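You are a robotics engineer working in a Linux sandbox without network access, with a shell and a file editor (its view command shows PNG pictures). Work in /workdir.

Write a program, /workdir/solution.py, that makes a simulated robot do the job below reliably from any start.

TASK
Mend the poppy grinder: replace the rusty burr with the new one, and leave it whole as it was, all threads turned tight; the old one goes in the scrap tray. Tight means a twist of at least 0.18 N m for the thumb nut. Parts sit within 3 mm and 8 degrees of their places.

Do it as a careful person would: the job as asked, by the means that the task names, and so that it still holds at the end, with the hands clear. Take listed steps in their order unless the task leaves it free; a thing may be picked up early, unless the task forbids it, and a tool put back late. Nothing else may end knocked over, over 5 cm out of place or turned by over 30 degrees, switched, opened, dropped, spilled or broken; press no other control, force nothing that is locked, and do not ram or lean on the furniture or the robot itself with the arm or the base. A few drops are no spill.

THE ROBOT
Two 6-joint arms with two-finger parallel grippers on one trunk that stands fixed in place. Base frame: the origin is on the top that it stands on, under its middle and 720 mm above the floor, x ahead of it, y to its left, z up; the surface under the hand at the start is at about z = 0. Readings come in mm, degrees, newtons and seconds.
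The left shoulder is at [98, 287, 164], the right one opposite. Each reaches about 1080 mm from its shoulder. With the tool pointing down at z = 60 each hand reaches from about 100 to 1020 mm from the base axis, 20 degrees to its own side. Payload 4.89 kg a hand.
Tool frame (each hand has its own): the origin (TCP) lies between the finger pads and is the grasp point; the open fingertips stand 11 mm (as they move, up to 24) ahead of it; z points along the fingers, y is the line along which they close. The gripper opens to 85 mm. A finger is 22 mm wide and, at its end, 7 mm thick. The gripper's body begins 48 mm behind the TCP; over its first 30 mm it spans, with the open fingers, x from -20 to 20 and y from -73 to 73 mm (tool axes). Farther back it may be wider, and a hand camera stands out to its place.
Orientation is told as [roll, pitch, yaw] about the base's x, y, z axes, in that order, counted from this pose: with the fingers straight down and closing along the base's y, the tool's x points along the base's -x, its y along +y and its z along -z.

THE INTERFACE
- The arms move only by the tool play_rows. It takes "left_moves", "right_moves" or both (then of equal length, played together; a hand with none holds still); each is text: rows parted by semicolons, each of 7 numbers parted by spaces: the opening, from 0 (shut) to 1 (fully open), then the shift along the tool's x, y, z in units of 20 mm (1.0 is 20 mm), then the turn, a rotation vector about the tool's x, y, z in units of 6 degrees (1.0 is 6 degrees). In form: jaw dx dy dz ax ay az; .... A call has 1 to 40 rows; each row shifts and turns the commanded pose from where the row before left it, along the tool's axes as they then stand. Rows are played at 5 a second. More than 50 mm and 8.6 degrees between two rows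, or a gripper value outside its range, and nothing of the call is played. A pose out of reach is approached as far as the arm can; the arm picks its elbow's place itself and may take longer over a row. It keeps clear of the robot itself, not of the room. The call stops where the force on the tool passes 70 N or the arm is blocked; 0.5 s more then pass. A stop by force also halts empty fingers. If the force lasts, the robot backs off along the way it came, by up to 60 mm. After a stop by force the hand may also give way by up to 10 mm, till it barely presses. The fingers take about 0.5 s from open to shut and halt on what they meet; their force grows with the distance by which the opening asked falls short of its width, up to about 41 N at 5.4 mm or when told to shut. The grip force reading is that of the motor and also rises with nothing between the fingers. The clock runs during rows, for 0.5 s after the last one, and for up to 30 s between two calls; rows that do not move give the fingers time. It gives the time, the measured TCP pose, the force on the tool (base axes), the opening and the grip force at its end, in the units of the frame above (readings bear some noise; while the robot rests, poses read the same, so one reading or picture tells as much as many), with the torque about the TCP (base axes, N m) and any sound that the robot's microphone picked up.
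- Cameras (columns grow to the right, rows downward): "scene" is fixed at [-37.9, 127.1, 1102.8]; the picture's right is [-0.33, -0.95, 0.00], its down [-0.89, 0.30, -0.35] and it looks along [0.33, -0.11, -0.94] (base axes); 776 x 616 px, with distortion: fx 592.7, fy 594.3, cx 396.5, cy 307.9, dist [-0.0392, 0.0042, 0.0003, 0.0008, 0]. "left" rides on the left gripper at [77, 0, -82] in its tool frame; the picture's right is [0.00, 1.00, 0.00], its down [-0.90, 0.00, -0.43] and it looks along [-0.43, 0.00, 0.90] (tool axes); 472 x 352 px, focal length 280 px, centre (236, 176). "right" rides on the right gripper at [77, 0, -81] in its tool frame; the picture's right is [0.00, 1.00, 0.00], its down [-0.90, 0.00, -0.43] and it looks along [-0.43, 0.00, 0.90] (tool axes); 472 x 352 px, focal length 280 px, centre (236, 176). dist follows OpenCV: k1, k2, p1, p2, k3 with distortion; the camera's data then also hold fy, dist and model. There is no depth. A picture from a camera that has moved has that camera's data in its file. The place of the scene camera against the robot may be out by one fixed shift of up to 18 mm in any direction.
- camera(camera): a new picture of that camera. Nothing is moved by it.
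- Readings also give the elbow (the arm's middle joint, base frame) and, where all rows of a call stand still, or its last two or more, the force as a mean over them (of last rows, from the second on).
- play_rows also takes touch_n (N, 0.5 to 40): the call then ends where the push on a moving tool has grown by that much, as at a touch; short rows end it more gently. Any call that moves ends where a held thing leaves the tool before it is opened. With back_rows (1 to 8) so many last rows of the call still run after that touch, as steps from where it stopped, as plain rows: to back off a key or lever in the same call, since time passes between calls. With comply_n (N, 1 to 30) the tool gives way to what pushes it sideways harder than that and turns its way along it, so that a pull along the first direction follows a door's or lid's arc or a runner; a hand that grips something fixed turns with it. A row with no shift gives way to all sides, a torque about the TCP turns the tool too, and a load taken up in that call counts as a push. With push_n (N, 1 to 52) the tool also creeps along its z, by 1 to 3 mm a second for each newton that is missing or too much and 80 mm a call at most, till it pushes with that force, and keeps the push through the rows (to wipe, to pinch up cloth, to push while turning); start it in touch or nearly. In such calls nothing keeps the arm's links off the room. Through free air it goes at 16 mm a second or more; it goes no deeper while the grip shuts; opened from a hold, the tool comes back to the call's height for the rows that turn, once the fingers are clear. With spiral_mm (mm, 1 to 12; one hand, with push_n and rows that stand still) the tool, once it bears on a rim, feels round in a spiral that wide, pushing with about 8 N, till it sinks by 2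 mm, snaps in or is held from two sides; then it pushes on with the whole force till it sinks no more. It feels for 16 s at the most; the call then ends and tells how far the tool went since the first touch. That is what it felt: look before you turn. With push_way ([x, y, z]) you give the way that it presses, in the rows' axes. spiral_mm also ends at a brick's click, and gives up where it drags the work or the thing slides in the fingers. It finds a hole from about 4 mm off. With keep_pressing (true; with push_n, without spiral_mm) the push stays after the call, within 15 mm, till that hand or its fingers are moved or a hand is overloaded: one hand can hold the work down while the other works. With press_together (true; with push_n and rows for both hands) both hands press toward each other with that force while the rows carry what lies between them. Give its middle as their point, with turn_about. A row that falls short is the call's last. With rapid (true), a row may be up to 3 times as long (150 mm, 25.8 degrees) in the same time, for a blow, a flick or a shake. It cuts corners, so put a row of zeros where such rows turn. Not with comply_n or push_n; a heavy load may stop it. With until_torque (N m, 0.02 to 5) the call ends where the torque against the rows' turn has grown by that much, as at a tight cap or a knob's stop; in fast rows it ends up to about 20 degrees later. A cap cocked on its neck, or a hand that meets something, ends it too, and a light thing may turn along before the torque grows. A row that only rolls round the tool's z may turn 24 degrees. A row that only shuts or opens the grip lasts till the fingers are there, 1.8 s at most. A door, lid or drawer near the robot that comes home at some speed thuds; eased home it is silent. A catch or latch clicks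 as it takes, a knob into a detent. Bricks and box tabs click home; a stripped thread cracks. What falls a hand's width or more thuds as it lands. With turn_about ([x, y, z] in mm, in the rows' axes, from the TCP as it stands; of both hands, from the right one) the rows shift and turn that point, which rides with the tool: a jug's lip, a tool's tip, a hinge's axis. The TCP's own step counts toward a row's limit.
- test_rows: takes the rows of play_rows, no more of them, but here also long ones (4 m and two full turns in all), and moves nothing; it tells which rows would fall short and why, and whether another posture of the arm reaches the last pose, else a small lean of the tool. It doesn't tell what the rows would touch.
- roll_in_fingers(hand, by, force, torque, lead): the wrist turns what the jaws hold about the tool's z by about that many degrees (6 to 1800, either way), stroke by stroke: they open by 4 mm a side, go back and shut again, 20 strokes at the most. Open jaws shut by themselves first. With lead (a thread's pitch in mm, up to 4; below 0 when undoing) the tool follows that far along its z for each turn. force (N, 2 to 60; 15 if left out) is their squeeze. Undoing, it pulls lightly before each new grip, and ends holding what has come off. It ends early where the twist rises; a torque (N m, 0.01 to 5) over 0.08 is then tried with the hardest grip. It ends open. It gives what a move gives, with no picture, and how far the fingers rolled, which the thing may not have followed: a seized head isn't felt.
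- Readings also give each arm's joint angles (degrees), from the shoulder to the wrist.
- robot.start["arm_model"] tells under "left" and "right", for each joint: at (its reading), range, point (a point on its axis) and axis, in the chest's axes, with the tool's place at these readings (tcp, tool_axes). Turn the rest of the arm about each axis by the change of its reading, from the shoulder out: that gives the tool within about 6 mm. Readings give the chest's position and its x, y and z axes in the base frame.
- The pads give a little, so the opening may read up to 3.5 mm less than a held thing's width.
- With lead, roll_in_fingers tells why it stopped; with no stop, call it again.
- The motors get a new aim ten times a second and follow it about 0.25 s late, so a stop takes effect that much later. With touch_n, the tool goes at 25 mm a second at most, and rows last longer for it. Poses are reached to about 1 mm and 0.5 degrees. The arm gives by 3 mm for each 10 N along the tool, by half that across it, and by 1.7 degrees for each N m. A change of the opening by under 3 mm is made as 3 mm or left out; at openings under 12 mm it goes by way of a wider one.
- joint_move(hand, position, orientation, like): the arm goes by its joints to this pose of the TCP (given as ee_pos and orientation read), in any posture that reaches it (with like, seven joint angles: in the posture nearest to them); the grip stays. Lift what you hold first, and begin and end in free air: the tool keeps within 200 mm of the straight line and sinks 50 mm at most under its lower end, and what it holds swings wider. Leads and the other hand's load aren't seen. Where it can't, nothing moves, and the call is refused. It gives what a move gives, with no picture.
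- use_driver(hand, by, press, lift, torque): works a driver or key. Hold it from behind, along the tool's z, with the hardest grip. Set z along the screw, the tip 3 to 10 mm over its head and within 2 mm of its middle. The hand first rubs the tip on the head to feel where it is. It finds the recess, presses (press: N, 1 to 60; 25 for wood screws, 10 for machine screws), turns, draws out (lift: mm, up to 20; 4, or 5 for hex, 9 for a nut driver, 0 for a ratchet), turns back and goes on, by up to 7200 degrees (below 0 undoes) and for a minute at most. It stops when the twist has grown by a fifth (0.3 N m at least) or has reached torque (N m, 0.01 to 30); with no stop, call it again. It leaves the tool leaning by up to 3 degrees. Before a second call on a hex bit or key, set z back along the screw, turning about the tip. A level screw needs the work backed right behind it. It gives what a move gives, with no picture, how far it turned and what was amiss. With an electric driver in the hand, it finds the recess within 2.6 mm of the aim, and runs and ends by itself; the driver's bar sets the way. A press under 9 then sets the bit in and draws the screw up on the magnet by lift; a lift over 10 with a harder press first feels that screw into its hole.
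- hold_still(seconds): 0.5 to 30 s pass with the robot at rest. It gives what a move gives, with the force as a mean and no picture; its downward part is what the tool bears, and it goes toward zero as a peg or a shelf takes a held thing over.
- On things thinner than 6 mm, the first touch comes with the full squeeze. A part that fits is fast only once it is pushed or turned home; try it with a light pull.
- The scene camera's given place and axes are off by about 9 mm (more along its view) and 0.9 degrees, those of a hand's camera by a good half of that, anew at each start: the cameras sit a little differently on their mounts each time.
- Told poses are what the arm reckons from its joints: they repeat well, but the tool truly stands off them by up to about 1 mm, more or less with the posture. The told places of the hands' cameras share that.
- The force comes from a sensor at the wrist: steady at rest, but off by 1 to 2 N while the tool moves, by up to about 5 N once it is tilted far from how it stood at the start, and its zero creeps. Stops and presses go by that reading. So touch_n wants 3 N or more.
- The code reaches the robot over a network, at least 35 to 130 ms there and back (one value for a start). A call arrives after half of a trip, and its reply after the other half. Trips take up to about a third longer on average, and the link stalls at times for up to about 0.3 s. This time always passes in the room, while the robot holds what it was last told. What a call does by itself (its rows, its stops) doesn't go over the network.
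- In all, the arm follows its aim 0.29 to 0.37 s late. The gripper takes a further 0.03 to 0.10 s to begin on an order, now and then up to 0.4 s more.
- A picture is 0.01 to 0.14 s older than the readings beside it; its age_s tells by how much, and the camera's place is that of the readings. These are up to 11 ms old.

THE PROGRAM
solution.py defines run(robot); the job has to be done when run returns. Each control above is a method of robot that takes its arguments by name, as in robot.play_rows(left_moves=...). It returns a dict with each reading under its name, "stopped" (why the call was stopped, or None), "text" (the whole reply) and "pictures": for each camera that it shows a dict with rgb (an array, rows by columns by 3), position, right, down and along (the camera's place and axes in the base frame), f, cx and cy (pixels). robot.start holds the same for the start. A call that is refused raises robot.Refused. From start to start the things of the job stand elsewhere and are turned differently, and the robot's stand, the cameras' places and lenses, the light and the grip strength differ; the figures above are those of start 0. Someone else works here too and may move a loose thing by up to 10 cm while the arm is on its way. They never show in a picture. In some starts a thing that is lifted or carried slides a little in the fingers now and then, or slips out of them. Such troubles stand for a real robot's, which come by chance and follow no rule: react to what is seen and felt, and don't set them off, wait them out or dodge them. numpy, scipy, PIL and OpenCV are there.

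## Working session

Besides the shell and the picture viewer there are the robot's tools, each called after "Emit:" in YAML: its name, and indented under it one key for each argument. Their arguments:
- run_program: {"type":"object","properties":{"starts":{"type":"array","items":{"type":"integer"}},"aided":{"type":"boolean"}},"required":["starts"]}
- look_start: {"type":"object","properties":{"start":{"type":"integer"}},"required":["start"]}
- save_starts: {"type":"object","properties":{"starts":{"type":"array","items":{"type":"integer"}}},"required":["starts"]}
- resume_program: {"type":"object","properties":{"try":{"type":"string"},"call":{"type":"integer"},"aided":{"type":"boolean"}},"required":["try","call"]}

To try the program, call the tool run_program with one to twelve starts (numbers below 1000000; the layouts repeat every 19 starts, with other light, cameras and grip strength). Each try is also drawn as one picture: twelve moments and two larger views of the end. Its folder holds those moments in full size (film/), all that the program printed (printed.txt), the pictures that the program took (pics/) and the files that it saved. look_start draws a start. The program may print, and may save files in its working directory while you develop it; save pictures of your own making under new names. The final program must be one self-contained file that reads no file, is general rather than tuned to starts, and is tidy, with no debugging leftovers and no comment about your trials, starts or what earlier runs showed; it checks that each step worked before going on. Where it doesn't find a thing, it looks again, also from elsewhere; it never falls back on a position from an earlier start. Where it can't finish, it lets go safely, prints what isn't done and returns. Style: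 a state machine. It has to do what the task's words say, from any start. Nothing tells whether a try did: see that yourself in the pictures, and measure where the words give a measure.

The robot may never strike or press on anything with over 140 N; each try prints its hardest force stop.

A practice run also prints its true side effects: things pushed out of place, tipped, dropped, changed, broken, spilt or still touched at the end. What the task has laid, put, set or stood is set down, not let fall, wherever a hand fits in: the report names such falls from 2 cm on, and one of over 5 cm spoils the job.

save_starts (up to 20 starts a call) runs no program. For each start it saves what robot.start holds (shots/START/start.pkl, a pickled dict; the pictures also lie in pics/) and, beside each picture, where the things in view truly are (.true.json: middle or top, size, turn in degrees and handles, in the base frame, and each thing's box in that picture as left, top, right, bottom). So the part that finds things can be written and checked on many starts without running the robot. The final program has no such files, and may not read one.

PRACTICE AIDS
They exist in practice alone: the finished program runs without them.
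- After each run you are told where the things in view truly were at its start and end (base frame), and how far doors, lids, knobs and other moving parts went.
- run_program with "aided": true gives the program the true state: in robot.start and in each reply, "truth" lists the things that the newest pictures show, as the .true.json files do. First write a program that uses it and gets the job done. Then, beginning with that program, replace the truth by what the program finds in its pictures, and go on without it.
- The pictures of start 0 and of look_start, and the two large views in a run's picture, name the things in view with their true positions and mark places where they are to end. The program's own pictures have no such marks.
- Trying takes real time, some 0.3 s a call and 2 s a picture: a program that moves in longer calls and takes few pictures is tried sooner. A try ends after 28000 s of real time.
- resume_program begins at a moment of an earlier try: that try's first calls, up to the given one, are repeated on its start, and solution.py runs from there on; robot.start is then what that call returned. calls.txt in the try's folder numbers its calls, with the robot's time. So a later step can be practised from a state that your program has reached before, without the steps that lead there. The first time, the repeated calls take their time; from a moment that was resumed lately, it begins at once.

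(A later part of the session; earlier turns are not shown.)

```bash
cd /workdir && wc -l src/*.py && cat src/00_head.py src/10_geometry.py src/50_arm.py
```

```text
   35 src/00_head.py
  144 src/10_geometry.py
  129 src/20_shapes.py
  232 src/30_view.py
   81 src/35_search.py
  202 src/40_parts.py
  245 src/45_world.py
  156 src/50_arm.py
  239 src/55_plans.py
  241 src/58_worker.py
  418 src/60_job.py
 2122 total
"""Mend the poppy grinder: swap its rusty burr for the new one.

On the grinder's post sit, from below: burr, crank, collar, thumb nut. The
right arm takes them off, sets the rusty burr in the scrap tray, stacks the new
burr and the others back on, and tightens the nut. Everything is found by
fitting shapes to the pictures of the hand's camera. A state machine (Job)
picks each step from what is on the post, so after a slip or a miss it looks
again and carries on from there.
"""

import math
from contextlib import suppress
from copy import copy
from enum import Enum, auto
from functools import cached_property, lru_cache
from typing import NamedTuple

import cv2
import numpy as np
from scipy.spatial import ConvexHull
from scipy.spatial.transform import Rotation


class Trouble(Exception):
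    """A step did not go as planned; the job may go on after a fresh look."""


class OutOfReach(Trouble):
    """The arm ended short of its aim."""


class Stuck(Exception):
    """The job can't be finished."""


# --------------------------------------------------------------------------
# Geometry (mm, degrees; base frame unless said otherwise)
# --------------------------------------------------------------------------

EX, EY, EZ = np.eye(3)
FINGERS_DOWN = np.diag([-1.0, 1.0, -1.0])


def vec(x, y, z):
    return np.array([x, y, z], float)


def unit(v):
    return v / max(np.linalg.norm(v), 1e-9)


def at_height(p, z):
    return vec(p[0], p[1], z)


def apart(p, q):
    """Distance between two points as seen from above."""
    return math.hypot(p[0] - q[0], p[1] - q[1])


def wrap(angle, period=360.0):
    return (angle + period / 2) % period - period / 2


def heading(v):
    return math.degrees(math.atan2(v[1], v[0]))


def towards(angle):
    return vec(math.cos(math.radians(angle)), math.sin(math.radians(angle)), 0)


def rotation(degrees):
    """Matrix of a rotation vector given in degrees."""
    return cv2.Rodrigues(np.radians(np.asarray(degrees, float)))[0]


def rotation_vector(matrix):
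    return Rotation.from_matrix(matrix).as_rotvec(degrees=True)


def about_z(angle):
    return rotation(EZ * angle)


def angle_between(a, b):
    return math.degrees(math.atan2(np.linalg.norm(np.cross(a, b)), a @ b))


def tipping(axis):
    """The shortest rotation that takes the vertical to this axis."""
    hinge = np.cross(EZ, axis)
    if np.linalg.norm(hinge) < 1e-6:
        hinge = EX
    return rotation(unit(hinge) * angle_between(EZ, axis))


class Pose:
    """A frame: axes as the columns of R, origin at p."""

    def __init__(self, p=(0, 0, 0), R=None):
        self.p = np.array(p, float)
        self.R = np.eye(3) if R is None else R

    def __call__(self, points):
        return np.asarray(points, float) @ self.R.T + self.p

    def __matmul__(self, other):
        return Pose(self(other.p), self.R @ other.R)

    def inverse(self):
        return Pose(-self.p @ self.R, self.R.T)

    @property
    def axis(self):
        return self.R[:, 2]

    @property
    def tilt(self):
        return angle_between(self.axis, EZ)

    @property
    def slant(self):
        """The tilt, whichever way up it is."""
        return min(self.tilt, 180 - self.tilt)

    @property
    def yaw(self):
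        return heading((tipping(self.axis).T @ self.R)[:, 0])


def standing(p, yaw=0.0):
    return Pose(p, about_z(yaw))


def raised(pose, by):
    return Pose(pose.p + by * EZ, pose.R)


# The hand's frame has its origin at the TCP, z up the fingers and y along their closing.
CAMERA = vec(-77, 0, 82)


def fingertip(gap):
    """How far the fingertips stand ahead of the TCP at this opening."""
    link = 57.0
    return 24.0 - link + math.sqrt(link ** 2 - (gap / 2 - 5.5) ** 2)


def box(xs, ys, zs):
    return np.array([(x, y, z) for x in xs for y in ys for z in zs], float)


def sight_ahead(height):
    """How far ahead of an upright hand at this height its camera's axis meets the table."""
    return CAMERA[0] + 0.476 * (height + CAMERA[2])


def finger_boxes(gap):
    """Corners of boxes round the fingers, in the hand's frame."""
    root = vec(0, gap / 2, -fingertip(gap))
    finger = [box((-11.5, 11.5), (-0.3, 8), (0, 39)), box((-12, 12), (5, 16), (9, 45)),
              box((-20, 20), (2, 24), (39, 62)), box((-20, 20), (20, 45), (52, 75))]
    return [(corners + root) * [1, side, 1] for corners in finger for side in (-1, 1)]


@lru_cache(maxsize=None)
def hand_points(gap):
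    """Points all through the fingers, the gripper's body, its camera and the wrist."""
    bulk = [box((-20, 20), (-73, 73), (48, 78)), box((-98, -20), (-20, 20), (62, 104)),
            box((-45, 45), (-45, 45), (78, 250))]
    clouds = []
    for corners in finger_boxes(gap) + bulk:
        low, high = corners.min(0), corners.max(0)
        spacing = max(6.0, low[2] / 3)
        clouds.append(box(*(np.linspace(a, b, 2 + int((b - a) / spacing)) for a, b in zip(low, high))))
    return np.vstack(clouds)


# --------------------------------------------------------------------------
# Moving an arm
# --------------------------------------------------------------------------

FULL_OPENING = 85.0
WRIST_RANGE = 158.0


class Arm:
    """Moves are queued as rows and then played; aim is the pose that they lead to."""

    def __init__(self, robot, side):
        self.robot, self.side, self.reading = robot, side, robot.start
        bases = {name: vec(*robot.start["arm_model"][name]["point"][0]) for name in ("left", "right")}
        self.base = bases.pop(side)
        # The camera's mast and the arms' own feet, each with the room that it takes.
        self.columns = [(vec(0, 0, 0), 50), (*bases.values(), 85), (self.base, 170)]
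        self.opening = min(self.gap, FULL_OPENING)
        self.aim, self.rows = self.hand, []

    def read(self, name):
        return np.array(self.reading[f"{self.side}_{name}"], float)

    @property
    def gap(self):
        return float(self.read("finger_gap"))

    @property
    def hand(self):
        turn = Rotation.from_euler("xyz", self.read("orientation"), degrees=True)
        return Pose(self.read("ee_pos"), turn.as_matrix())

    def stance(self, pose):
        """For a pose of the hand: the way that the arm points, and how far it is stretched."""
        wrist = pose((0, 0, 242))
        out = math.sqrt(max(apart(wrist, self.base) ** 2 - 133 ** 2, 0))
        aside = math.degrees(math.atan2(133, out)) * (1 if self.side == "left" else -1)
        return heading(wrist - self.base) + aside, math.hypot(out - 100, wrist[2] - 164)

    def twist(self, pose):
        """How far the wrist is rolled in this pose."""
        return wrap(pose.yaw - self.stance(pose)[0])

    def twisted(self, p, twist):
        """The upright pose at this point in which the wrist is rolled by twist."""
        return standing(p, self.stance(Pose(p))[0] + twist)

    def from_robot(self, point):
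        return min(apart(point, column) - radius for column, radius in self.columns)

    def reaches(self, pose):
        girths = [((0, 0, 0), 45), ((0, 0, 60), 70), ((0, 0, 242), 80), (CAMERA, 30)]
        return (200 < self.stance(pose)[1] < 805
                and all(self.from_robot(pose(point)) > radius for point, radius in girths)
                and abs(self.twist(pose)) < WRIST_RANGE + 2 - 0.7 * pose.tilt)

    def path(self, start, goal, stride=40.0):
        """Poses a row apart, from start to goal. Roll that can't be done on the way comes first."""
        yaw, last_yaw = (self.stance(pose)[0] + self.twist(pose) for pose in (start, goal))
        lean, last_lean = (rotation_vector(tipping(pose.axis)) for pose in (start, goal))
        swing = np.linalg.norm(last_lean - lean)
        count = math.ceil(max(np.linalg.norm(goal.p - start.p) / stride, swing / 6, 1))
        spare = 8.2 * count - swing
        roll = last_yaw - yaw - np.clip(last_yaw - yaw, -spare, spare)
        poses, yaw = self.rolls(start, roll), yaw + roll
        for u in np.linspace(0, 1, count + 1)[1:]:
            turn = rotation(lean + u * (last_lean - lean)) @ about_z(yaw + u * (last_yaw - yaw))
            poses.append(Pose(start.p + u * (goal.p - start.p), turn))
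        return poses

    @staticmethod
    def rolls(start, by, stride=23.5):
        count = math.ceil(abs(by) / stride)
        return [start @ standing((0, 0, 0), angle) for angle in np.linspace(0, by, count + 1)[1:]]

    def follow(self, poses):
        for pose in poses:
            step = self.aim.inverse() @ pose
            row = (self.opening / FULL_OPENING, *FINGERS_DOWN @ step.p / 20,
                   *FINGERS_DOWN @ rotation_vector(step.R) / 6)
            self.rows.append(" ".join(f"{value:.5f}" for value in row))
            self.aim = pose
        return self

    def to(self, goal, stride=40.0):
        return self.follow(self.path(self.aim, goal, stride))

    def shift(self, way, stride=40.0):
        return self.to(Pose(way) @ self.aim, stride)

    def rise(self, by, stride=40.0):
        return self.shift(by * EZ, stride)

    def roll(self, by, stride=23.5):
        return self.follow(self.rolls(self.aim, by, stride))

    def orbit(self, point, by, stride=8.0):
        """Turn about the vertical through this point."""
        offset = Pose(-point) @ self.aim
        return self.follow([turn @ offset for turn in self.rolls(Pose(point), by, stride)])

    def wait(self, rows):
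        return self.follow([self.aim] * rows)

    def open(self, gap, rows=2):
        self.opening = min(gap, FULL_OPENING)
        return self.wait(rows)

    def close(self):
        return self.open(0, 1)

    def play(self, **options):
        """Play the queued rows. True if they ended at the touch or twist that options ask for."""
        rows, self.rows = self.rows, []
        for first in range(0, len(rows), 40):
            moves = {f"{self.side}_moves": "; ".join(rows[first:first + 40])}
            try:
                self.reading = self.robot.play_rows(**moves, **options)
            except self.robot.Refused as refusal:
                self.aim = self.hand
                raise Trouble(str(refusal)) from refusal
            stopped = self.reading["stopped"]
            if stopped or "push_n" in options:
                self.aim = self.hand
            if stopped and (not options or "left the tool" in stopped):
                raise Trouble(stopped)
            if stopped:
                return True
        if np.linalg.norm(self.hand.p - self.aim.p) > 12:
            self.aim = self.hand
            raise OutOfReach("the arm fell short of its aim")
        return False

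    def take_bearings(self):
        """In free air the hand is where it was told to be; set aim right if it has drifted."""
        drift = self.aim.inverse() @ self.hand
        if np.linalg.norm(drift.p) > 2.5 or np.linalg.norm(rotation_vector(drift.R)) > 0.8:
            self.aim = self.hand

    def go_exactly(self, goal, point=(0, 0, 0)):
        """Go to a pose in free air and make up for the way by which this point is off."""
        self.to(goal, 20).wait(2).play()
        error = goal(point) - self.hand(point)
        if apart(error, (0, 0)) > 0.5:
            self.shift(0.8 * error).wait(2).play()

    def twist_tight(self, torque, lead):
        """Turn what lies between the fingers clockwise. True if the twist rose to this torque."""
        try:
            self.reading = self.robot.roll_in_fingers(hand=self.side, by=120, torque=torque, lead=lead)
        except self.robot.Refused as refusal:
            raise Trouble(str(refusal)) from refusal
        self.aim, self.opening = self.hand, self.gap
        return "the torque asked for" in (self.reading["stopped"] or "")
```

```bash
cd /workdir && cat src/55_plans.py src/58_worker.py
```

```text
# --------------------------------------------------------------------------
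# Planning: where to look from, how to grip, where to put things down
# --------------------------------------------------------------------------

CLEARANCE = 20.0        # by so much the fingers open wider than what they take
PAD_DEPTH = 8.5         # how far behind the fingertips a fallen part is pinched
DETOUR = 70.0           # the cost of a grasp that only takes a part to a better place


class Obstacles:
    """Convex pieces, taken as upright prisms."""

    def __init__(self, hulls):
        self.walls = [ConvexHull(hull[:, :2], qhull_options="QJ").equations for hull in hulls]
        self.bottoms, self.tops = np.array([(hull[:, 2].min(), hull[:, 2].max()) for hull in hulls]).T

    def distances(self, points):
        return np.stack([(points[..., :2] @ walls[:, :2].T + walls[:, 2]).max(-1)
                         for walls in self.walls], -1)

    def room(self, points, under=False):
        """How far a cloud of points keeps from what is beside it and, unless under, over it."""
        beside = points[..., 2:] < self.tops + 0.5
        if under:
            beside &= points[..., 2:] > self.bottoms - 3
        return np.where(beside, self.distances(points), 200).min((-1, -2))

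    def rise(self, points, margin):
        """How far the points have to rise to be over everything within the margin."""
        return np.where(self.distances(points) < margin, self.tops - points[..., 2:], -200).max()


class Grasp(NamedTuple):
    hand: Pose
    width: float
    lean: float = 0.0           # the hand's, for setting the part down
    ready: bool = True          # whether the part can go where it belongs when it is held so
    cost: float = 0.0
    leeway: float = PAD_DEPTH + 1       # by so much it may be raised to keep off the ground
    spare: float = CLEARANCE
    aside: np.ndarray = np.zeros(3)     # the hand comes down so far off, and then moves in


def into_reach(arm, pose, pivot):
    """The pose, leaned outward about the pivot as far as it takes; None if that doesn't help."""
    hinge = np.cross(unit(at_height(pivot - arm.base, 0)), EZ)
    leaned = (Pose(pivot, rotation(hinge * lean)) @ Pose(-pivot) @ pose for lean in range(0, 31, 5))
    return next(filter(arm.reaches, leaned), None)


def viewpoint(arm, cloud, obstacles, place, height, yaw, ahead):
    """A pose with a free view of a place that lies so far ahead, turned as near to yaw as may be."""
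    def merit(pose):
        room = np.minimum(obstacles.room(np.linspace([place + 12 * EZ], [pose(CAMERA)], 16)), 20)
        return room.min() + 3 * room.mean() - 0.1 * abs(wrap(pose.yaw - yaw)) - pose.tilt

    poses = [standing(at_height(place, height) - ahead * towards(yaw + turn), yaw + turn)
             for turn in range(0, 360, 30)]
    poses = [raised(pose, max(0, obstacles.rise(pose(cloud), 10) + 10)) for pose in poses]
    poses = [pose for pose in (into_reach(arm, pose, place) for pose in poses) if pose]
    return max(poses, key=merit, default=None)


def upright_grasps(part, pose):
    """Grasps from straight above of a part that stands on its underside."""
    level = standing(pose.p, pose.yaw)
    for turn in range(0, 360, min(part.period, 180) or 15):
        ready = part.period < 360 or turn == 0
        yield Grasp(level @ standing((0, 0, part.grip), part.twist + turn), part.width,
                    ready=ready, cost=0 if ready else 15)


def pinching(point, R, width):
    """The pose in which a hand that is turned by R has this point between its pads."""
    return Pose(point, R) @ Pose((0, 0, fingertip(width) - PAD_DEPTH))


def leaning_grasps(part, pose, scrap):
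    """Grasps by the handle. A swing about the line of closing then sets the part upright, or on
    its side if it lies upside down; failing that, it is only moved."""
    ways = range(0, 360, 30) if pose.slant < 8 else heading(pose.axis) + np.array([0, 180])
    for way in ways:
        tilt = math.degrees(math.atan2(pose.axis @ towards(way), pose.axis[2]))
        swing = tilt if abs(tilt) < 135 else 90
        for lean in range(-60, 61, 5 if pose.tilt >= 8 else 20):
            hand = pinching(pose(part.handle), about_z(way) @ rotation(EY * lean), part.girth)
            for after, cost in [(lean, 20)] if scrap else [(lean - swing, 20), (lean, DETOUR)]:
                if -38 <= after <= 56:
                    yield Grasp(hand, part.girth, after, scrap, cost + (lean ** 2 + 2 * after ** 2) / 300)


def makeshift_grasps(part, pose, scrap):
    """Grasps by the part's other faces, which only serve to move it."""
    for point, across, width in part.pinches:
        for line in (pose.R @ across, -pose.R @ across):
            slope = 90 - angle_between(line, EZ)
            for lean in range(-35, 56, 15) if abs(slope) < (25 if part.period else 40) else ():
                R = about_z(heading(line) - 90) @ rotation(EX * np.clip(slope, -22, 22))
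                R = R @ rotation(EY * lean)
                yield Grasp(pinching(pose(point), R, width), width, lean, scrap,
                            DETOUR + 5 + lean ** 2 / 100, PAD_DEPTH + (1 if part.period else 7))


def cramped_grasps(grasps, way_out, scrap):
    """The same grasps for where room is short: opened less, with the pads' edges, from aside."""
    more = [grasp._replace(spare=9, cost=grasp.cost + 12) for grasp in grasps]
    more += [grasp._replace(hand=grasp.hand @ Pose(shift * EX), ready=scrap, cost=grasp.cost + 20)
             for grasp in grasps + more for shift in (-6, 6)]
    aside = way_out + 8 * unit(way_out) + 4 * EZ
    return more + [grasp._replace(aside=aside, cost=grasp.cost + 10) for grasp in grasps + more
                   if way_out.any() and abs(grasp.hand.R[:, 1] @ aside) < grasp.spare / 3]


def skewed_grasps(grasps, middle):
    """The same grasps of a ring, turned so that the fingers have to swing it round as they close."""
    return [grasp._replace(hand=standing(middle, skew) @ Pose(-middle) @ grasp.hand,
                           cost=grasp.cost + 10 + abs(skew))
            for grasp in grasps for skew in (-34, -17, 17, 34)
            if grasp.cost >= DETOUR and grasp.spare == CLEARANCE and grasp.hand.tilt < 30]


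def ill_luck(bench, hand):
    """What counts against a grasp for being like those that have just failed."""
    return 25 * sum(np.linalg.norm(hand.p - miss.p) < 5 and abs(hand.R[:, 0] @ miss.R[:, 0]) > 0.975
                    for miss in bench.misses)


def possible_grasps(bench, part, pose, dearest):
    scrap = part is bench.old_burr
    grasps = [*leaning_grasps(part, pose, scrap), *makeshift_grasps(part, pose, scrap)]
    if pose.tilt < 4:
        grasps += upright_grasps(part, pose)
    if part.reversible and pose.tilt > 65:
        grasps += leaning_grasps(part, part.turned_over(pose), scrap)
    grasps = [grasp for grasp in grasps if grasp.cost < dearest]
    grasps += cramped_grasps(grasps, bench.way_out(part, pose), scrap)
    if not part.period and pose.slant > 8:
        grasps += skewed_grasps(grasps, part.middle(pose))
    return sorted((grasp for grasp in grasps if grasp.cost < dearest), key=lambda grasp: grasp.cost)


def plan_grasp(arm, bench, part, pose, dearest=math.inf):
    """The best way to take a loose part that lies in this pose; None if there is none."""
    hopper = bench.in_hopper(part, pose)
    obstacles = Obstacles(bench.hulls([part], POST if hopper else ALL) + bench.no_go())
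    best, best_merit = None, -math.inf
    for grasp in possible_grasps(bench, part, pose, dearest):
        if 12 - grasp.cost < best_merit:
            break
        points = grasp.hand(np.vstack([hand_points(round(grasp.width + extra))
                                       for extra in (0, grasp.spare)]))
        sunk = max(0, np.max(bench.ground(points, part, hopper) + 0.8 - points[:, 2]))
        hand, points = raised(grasp.hand, sunk), points + sunk * EZ
        over = raised(Pose(grasp.aside) @ hand, 35)
        if sunk > grasp.leeway or not (arm.reaches(hand) and arm.reaches(over)):
            continue
        room = obstacles.room(points + grasp.aside)
        if grasp.aside.any():
            room = min(room, *(obstacles.room(points + u * grasp.aside, True) for u in (0, 0.5)))
        merit = (min(room, 12) - grasp.cost - sunk - ill_luck(bench, hand)
                 - 0.02 * abs(arm.twist(hand) - arm.twist(arm.aim))
                 - 0.03 * bench.beyond_board(points).max())
        if room > (0.5 if hopper else 2) and merit > best_merit:
            best, best_merit = grasp._replace(hand=hand), merit
    return best


def plan_taking_off(arm, bench, stack, pose, yaw):
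    """The grasp for the top part on the post: as near to yaw as what lies in the hopper allows."""
    part = stack[-1]
    grasps = list(upright_grasps(part, pose))
    if part is bench.crank:
        point, _, width = part.pinches[-1]
        hand = pinching(pose(point) + 2 * EZ, about_z(yaw), width)
        grasps.append(Grasp(hand, width, ready=False, cost=12))
    grasps += [grasp._replace(spare=9, cost=grasp.cost + 4) for grasp in grasps]
    obstacles = Obstacles(bench.hulls(stack, NONE) + bench.no_go())

    def merit(grasp):
        room = obstacles.room(grasp.hand(hand_points(round(grasp.width + grasp.spare))))
        return (3 * min(room, 6) - grasp.cost - ill_luck(bench, grasp.hand)
                - 0.03 * abs(wrap(grasp.hand.yaw - yaw)))

    return max((grasp for grasp in grasps if arm.reaches(grasp.hand)), key=merit)


def landing(part, hold, lean, yaw, place):
    """The hand's pose in which the part that it holds rests with its middle over the place."""
    rest = part.shape.resting(about_z(yaw) @ rotation(EY * lean) @ hold.R)
    return Pose(place) @ rest @ hold.inverse()


def can_go_on(arm, bench, part, pose):
    """Whether a part that is set down in this pose can be taken again to some purpose."""
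    rest = part.shape.resting(part.levelled(part.right_way_up(pose).R))
    rest = Pose(at_height(part.middle(pose) - part.middle(rest), BOARD_TOP)) @ rest
    return plan_grasp(arm, bench, part, rest, 1 if rest.tilt < 4 else DETOUR - 15) is not None


def plan_parking(arm, bench, part, hold, grasp):
    """The hand's pose for setting a part down on a free spot, well inside the board."""
    obstacles = Obstacles(bench.hulls() + bench.no_go() + bench.bumps)
    spots = grid(bench.board((0, 80, BOARD_TOP)), 220, 12)
    spots = spots[bench.on_board(spots, 20)]
    pieces = np.array([hull.mean(0) for hull in part.shape.hulls])
    options = []
    for yaw in range(0, 360, 30):
        hand = landing(part, hold, grasp.lean, yaw, (0, 0, 0))
        points = (hand @ hold)(pieces) * [1, 1, 0] + spots[:, None]
        sideways = np.abs(bench.board.inverse()(points)[..., 0]).max(1)
        merits = (np.minimum(obstacles.room(points), 44) - 0.2 * sideways
                  - 0.7 * np.maximum(bench.beyond_board(points).max(1), -45)
                  - 0.02 * abs(arm.twist(Pose(spots.mean(0)) @ hand)))
        options += [(merits[k], Pose(spots[k]) @ hand) for k in np.argsort(-merits)[:120]]
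    cloud = np.vstack([hand_points(round(grasp.width + CLEARANCE)), hold(part.shape.corners)])
    free = []
    for _, hand in top(options):
        if arm.reaches(raised(hand, 40)) and obstacles.room(hand(cloud)) > 10:
            if can_go_on(arm, bench, part, hand @ hold):
                return hand
            free.append(hand)
    if not free:
        raise Stuck(f"there is no free spot for the {part.name}")
    return free[0]


def plan_scrapping(arm, bench, hold, grasp, floor):
    """The hand's pose for setting the rusty burr down on this point of the tray's floor."""
    obstacles = Obstacles(bench.hulls())
    cloud = np.vstack([hand_points(round(grasp.width + CLEARANCE)), hold(bench.old_burr.shape.corners)])
    hands = (into_reach(arm, raised(landing(bench.old_burr, hold, grasp.lean, yaw, floor), 30), floor)
             for yaw in range(0, 360, 20))
    hands = [raised(hand, -30) for hand in hands if hand]
    if not hands:
        raise Stuck("the scrap tray is out of reach")
    return max(hands, key=lambda hand: min(obstacles.room(hand(cloud)), 12) - hand.tilt
               - 0.02 * abs(arm.twist(hand) - arm.twist(arm.aim)))


# --------------------------------------------------------------------------
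# Skills of the working arm
# --------------------------------------------------------------------------

HEADROOM = 14.0
SEARCH_HEIGHT = 300.0
SEARCH_PLACES = [(0, 130), (-200, 130), (-200, -30), (180, -30), (160, 150), (0, -110), (0, 270),
                 (350, 0), (-350, 60), (230, -200), (-230, -200), (-230, 300)]


class Worker:
    """The right arm and its camera. load is the part that it carries, hold its pose in the hand."""

    def __init__(self, robot, bench):
        self.robot, self.bench, self.arm = robot, bench, Arm(robot, "right")
        self.load = self.grasp = self.hold = None

    @property
    def load_pose(self):
        return self.arm.hand @ self.hold

    def over_post(self, z):
        return at_height(self.bench.grinder.p, z)

    def cloud(self, opening):
        """Points all through the hand and its load, in the hand's frame."""
        if self.load:
            return np.vstack([hand_points(round(self.grasp.width)), self.hold(self.load.shape.corners)])
        return hand_points(round(opening))

    def travel(self, goal, opening=60.0):
        """Up, across over all that stands in the way, and down. An empty hand opens on the way."""
        arm, cloud = self.arm, self.cloud(max(opening, self.arm.opening))
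        obstacles = Obstacles(self.bench.hulls())
        arm.take_bearings()
        level = max(pose.p[2] + obstacles.rise(pose(cloud), 24) + HEADROOM
                    for pose in [arm.aim, *arm.path(arm.aim, goal)])
        if level > arm.aim.p[2]:
            arm.rise(level - arm.aim.p[2], 20)
        if not self.load:
            arm.open(opening, 0)
        arm.to(raised(goal, max(0, level - goal.p[2]))).to(goal, 25).wait(1).play()

    # Looking

    def look(self):
        picture = self.robot.camera(camera="right")["pictures"]["right"]
        hand = self.arm.hand
        return View(picture, hand, [hand(box) for box in finger_boxes(self.arm.gap)], self.bench.lens)

    def look_for(self, thing, place, height, yaw, ahead=0.0):
        """A view of the place where the thing may be; None if there is nowhere to look from."""
        obstacles = Obstacles(self.bench.hulls(but=[thing, self.bench.tray]) + self.bench.no_go())
        pose = viewpoint(self.arm, self.cloud(FULL_OPENING), obstacles, place, height, yaw, ahead)
        if pose is None:
            return None
        with suppress(OutOfReach):
            self.travel(pose, FULL_OPENING)
        view = self.look()
        if self.load:
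            return view.without([self.load_pose(hull) for hull in self.load.shape.hulls])
        return view

    def look_closely(self, thing, place, yaw):
        return self.look_for(thing, place, 92 + 0.45 * thing.shape.size, yaw)

    def recognise(self, thing, view, place):
        """Note the thing's pose if the view shows it at the place."""
        found = self.bench.spot(thing, view, place, 25) if view else None
        if credible(found):
            thing.note(found.pose)
        return credible(found)

    def guesses(self, thing):
        """Places where the thing may be: where it last was, then what is seen of it from higher up."""
        bench = self.bench
        places = [bench.board((x, y, 0)) for x, y in SEARCH_PLACES]
        if thing.last_place is not None:
            yield thing.last_place
            places = [thing.last_place, *places]
            places.sort(key=lambda place: apart(place, thing.last_place))
        looks = [(place, SEARCH_HEIGHT, 170) for place in places]
        if thing.falls:
            looks.insert(1, (self.over_post(70), 160, HOPPER))
        for turn in (0, 110, -110):
            for place, height, radius in looks:
                yaw = self.arm.stance(Pose(place))[0] + turn
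                view = self.look_for(thing, place, height, yaw, sight_ahead(height - place[2]))
                found = bench.spot(thing, view, place, radius) if view else None
                if found and found.score > 0.42 and self.arm.from_robot(found.pose.p) > 0:
                    yield thing.middle(found.pose)

    def close_views(self, thing):
        """Close views that seem to show a loose thing; its pose is noted for each."""
        for place in self.guesses(thing):
            view = self.look_closely(thing, place, self.arm.aim.yaw)
            if self.recognise(thing, view, place):
                yield view
            thing.pose = None
        raise Stuck(f"the {thing.name} is nowhere to be seen")

    def locate(self, thing):
        """Find a loose thing. Gives the close view that shows it."""
        return next(self.close_views(thing))

    def measure(self, part):
        """Find a loose part and, unless the crank hides it, make sure of it from a second side."""
        for first in self.close_views(part):
            if self.bench.under_crank(part):
                return
            way = -1 if self.arm.twist(first.hand) > 0 else 1
            for turn in (80, 160):
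                second = self.look_closely(part, part.last_place, first.hand.yaw + way * turn)
                found = self.bench.refine(part, part.pose, [first, second or first])
                if credible(found) and found.weakest > 0.36:
                    part.note(found.pose)
                    return

    def view_post(self, yaw, height=160):
        self.travel(standing(self.over_post(height), yaw), 50)
        return self.look()

    def find_grinder_again(self):
        """Follow the grinder, should it have been shifted on its board. Gives that shift."""
        bench, last = self.bench, self.bench.grinder
        views = [self.view_post(last.yaw + turn, 200) for turn in (90, 180)]
        found = bench.spot_grinder(bench.body, views, last.p, 110, last.yaw + np.arange(-40, 41, 8))
        if not credible(found):
            raise Trouble("the grinder is not where it was")
        if apart(found.pose.p, last.p) > 1.2 or abs(wrap(found.pose.yaw - last.yaw)) > 1.5:
            bench.grinder = standing(at_height(found.pose.p, 0), found.pose.yaw)
        return bench.grinder @ last.inverse()

    def see_on_post(self, part, yaw):
        """The part's pose if it is seen on the post, else None. yaw is the crank's."""
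        for turn in (180, 100):
            found = self.bench.spot_on_post(part, self.view_post(yaw + turn), yaw)
            if credible(found):
                return found.pose
        return None

    # Gripping and carrying

    def grips(self, width):
        return abs(self.arm.gap - width) < 2.2

    def reach_for(self, part, grasp):
        """Bring the open fingers down round the part."""
        arm, beside = self.arm, Pose(grasp.aside) @ grasp.hand
        self.travel(raised(beside, 35), grasp.width + grasp.spare)
        arm.go_exactly(raised(beside, 30))
        arm.rise(-30, 5)
        if grasp.aside.any():
            arm.shift(-grasp.aside, 5)
        if arm.wait(1).play(touch_n=7):
            raise Trouble(f"the fingers met something on their way to the {part.name}")

    def grip(self, part, grasp):
        arm = self.arm
        self.bench.misses.append(grasp.hand)
        self.reach_for(part, grasp)
        arm.close().play()
        if part.period == 60 and 1.2 < arm.gap - grasp.width < 3.5 and grasp.width == part.width:
            arm.open(grasp.width + 10, 1).roll(-math.copysign(25, arm.twist(arm.aim))).close().play()
        if grasp.cost >= DETOUR and abs(arm.gap - grasp.width) < 4:
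            grasp = grasp._replace(width=arm.gap)
        if not self.grips(grasp.width):
            raise Trouble(f"the fingers missed the {part.name}")
        self.bench.misses.clear()
        self.take(part, grasp)

    def take(self, part, grasp):
        self.load, self.grasp, self.hold = part, grasp, grasp.hand.inverse() @ part.pose
        part.pose = None

    def check_hold(self):
        """Make sure that the load is still there, and see how it now sits between the pads."""
        if not self.grips(self.grasp.width):
            raise Trouble(f"the {self.load.name} has slipped")
        found = self.bench.spot_in_hand(self.load, self.look(), self.hold)
        if found.support.edges > 0.4:
            self.hold = self.arm.hand.inverse() @ found.pose

    def release(self):
        part, self.load = self.load, None
        part.note(self.load_pose)
        self.arm.open(self.grasp.width + CLEARANCE).rise(35, 12).play()

    def set_down(self, hand, ground):
        """Lower the load from over this pose till it stands on the ground there, and let go."""
        self.travel(raised(hand, 28))
        self.check_hold()
        corners = self.load.shape.corners
        self.arm.rise(ground + 12 - self.load_pose(corners)[:, 2].min(), 12).play()
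        touched = self.arm.rise(-32, 4).play(touch_n=4)
        if not touched or self.load_pose(corners)[:, 2].min() > ground + 10:
            self.bench.bumps.append(self.load_pose(corners))
            raise Trouble(f"there is no firm ground for the {self.load.name} there")
        self.release()

    # Work at the post

    def slide_down_post(self, slack):
        """Lower the load along the post, feeling for its hole where it catches."""
        arm, part = self.arm, self.load
        for attempt in range(6):
            arm.rise(part.seat - 5 - self.load_pose.p[2], 3).play(touch_n=5)
            if self.load_pose.p[2] > part.seat + slack and attempt:
                self.check_hold()
            if self.load_pose.p[2] < part.seat + slack:
                return
            if part is self.bench.crank and attempt % 2:
                sweep, hub = 6 * attempt, self.load_pose.p
                arm.wait(2).orbit(hub, sweep, 4).orbit(hub, -2 * sweep, 4).orbit(hub, sweep, 4)
                arm.play(push_n=5)
            else:
                arm.wait(5).play(push_n=6, spiral_mm=4)
        raise Trouble(f"the {part.name} won't go down the post")

    def nut_grasp(self, twist):
        nut = self.bench.nut
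        hand = self.arm.twisted(self.over_post(nut.pose.p[2] + nut.grip), twist)
        return Grasp(hand, nut.width, ready=False)

    def regrip_nut(self, twist):
        """Open, roll the wrist back to this twist and take the nut on the post again."""
        grasp = self.nut_grasp(twist)
        self.arm.open(grasp.width + 14, 1).to(grasp.hand).close().play()
        if not self.grips(grasp.width):
            raise Trouble("the fingers missed the thumb nut")

    def pull_is_resisted(self):
        """Pull lightly on what the fingers hold; if it doesn't come, ease off again."""
        arm = self.arm
        arm.rise(3.5).wait(2).play()
        resisted = arm.aim.p[2] - arm.hand.p[2] > 1.6
        if resisted:
            arm.rise(-3.5)
        return resisted
```

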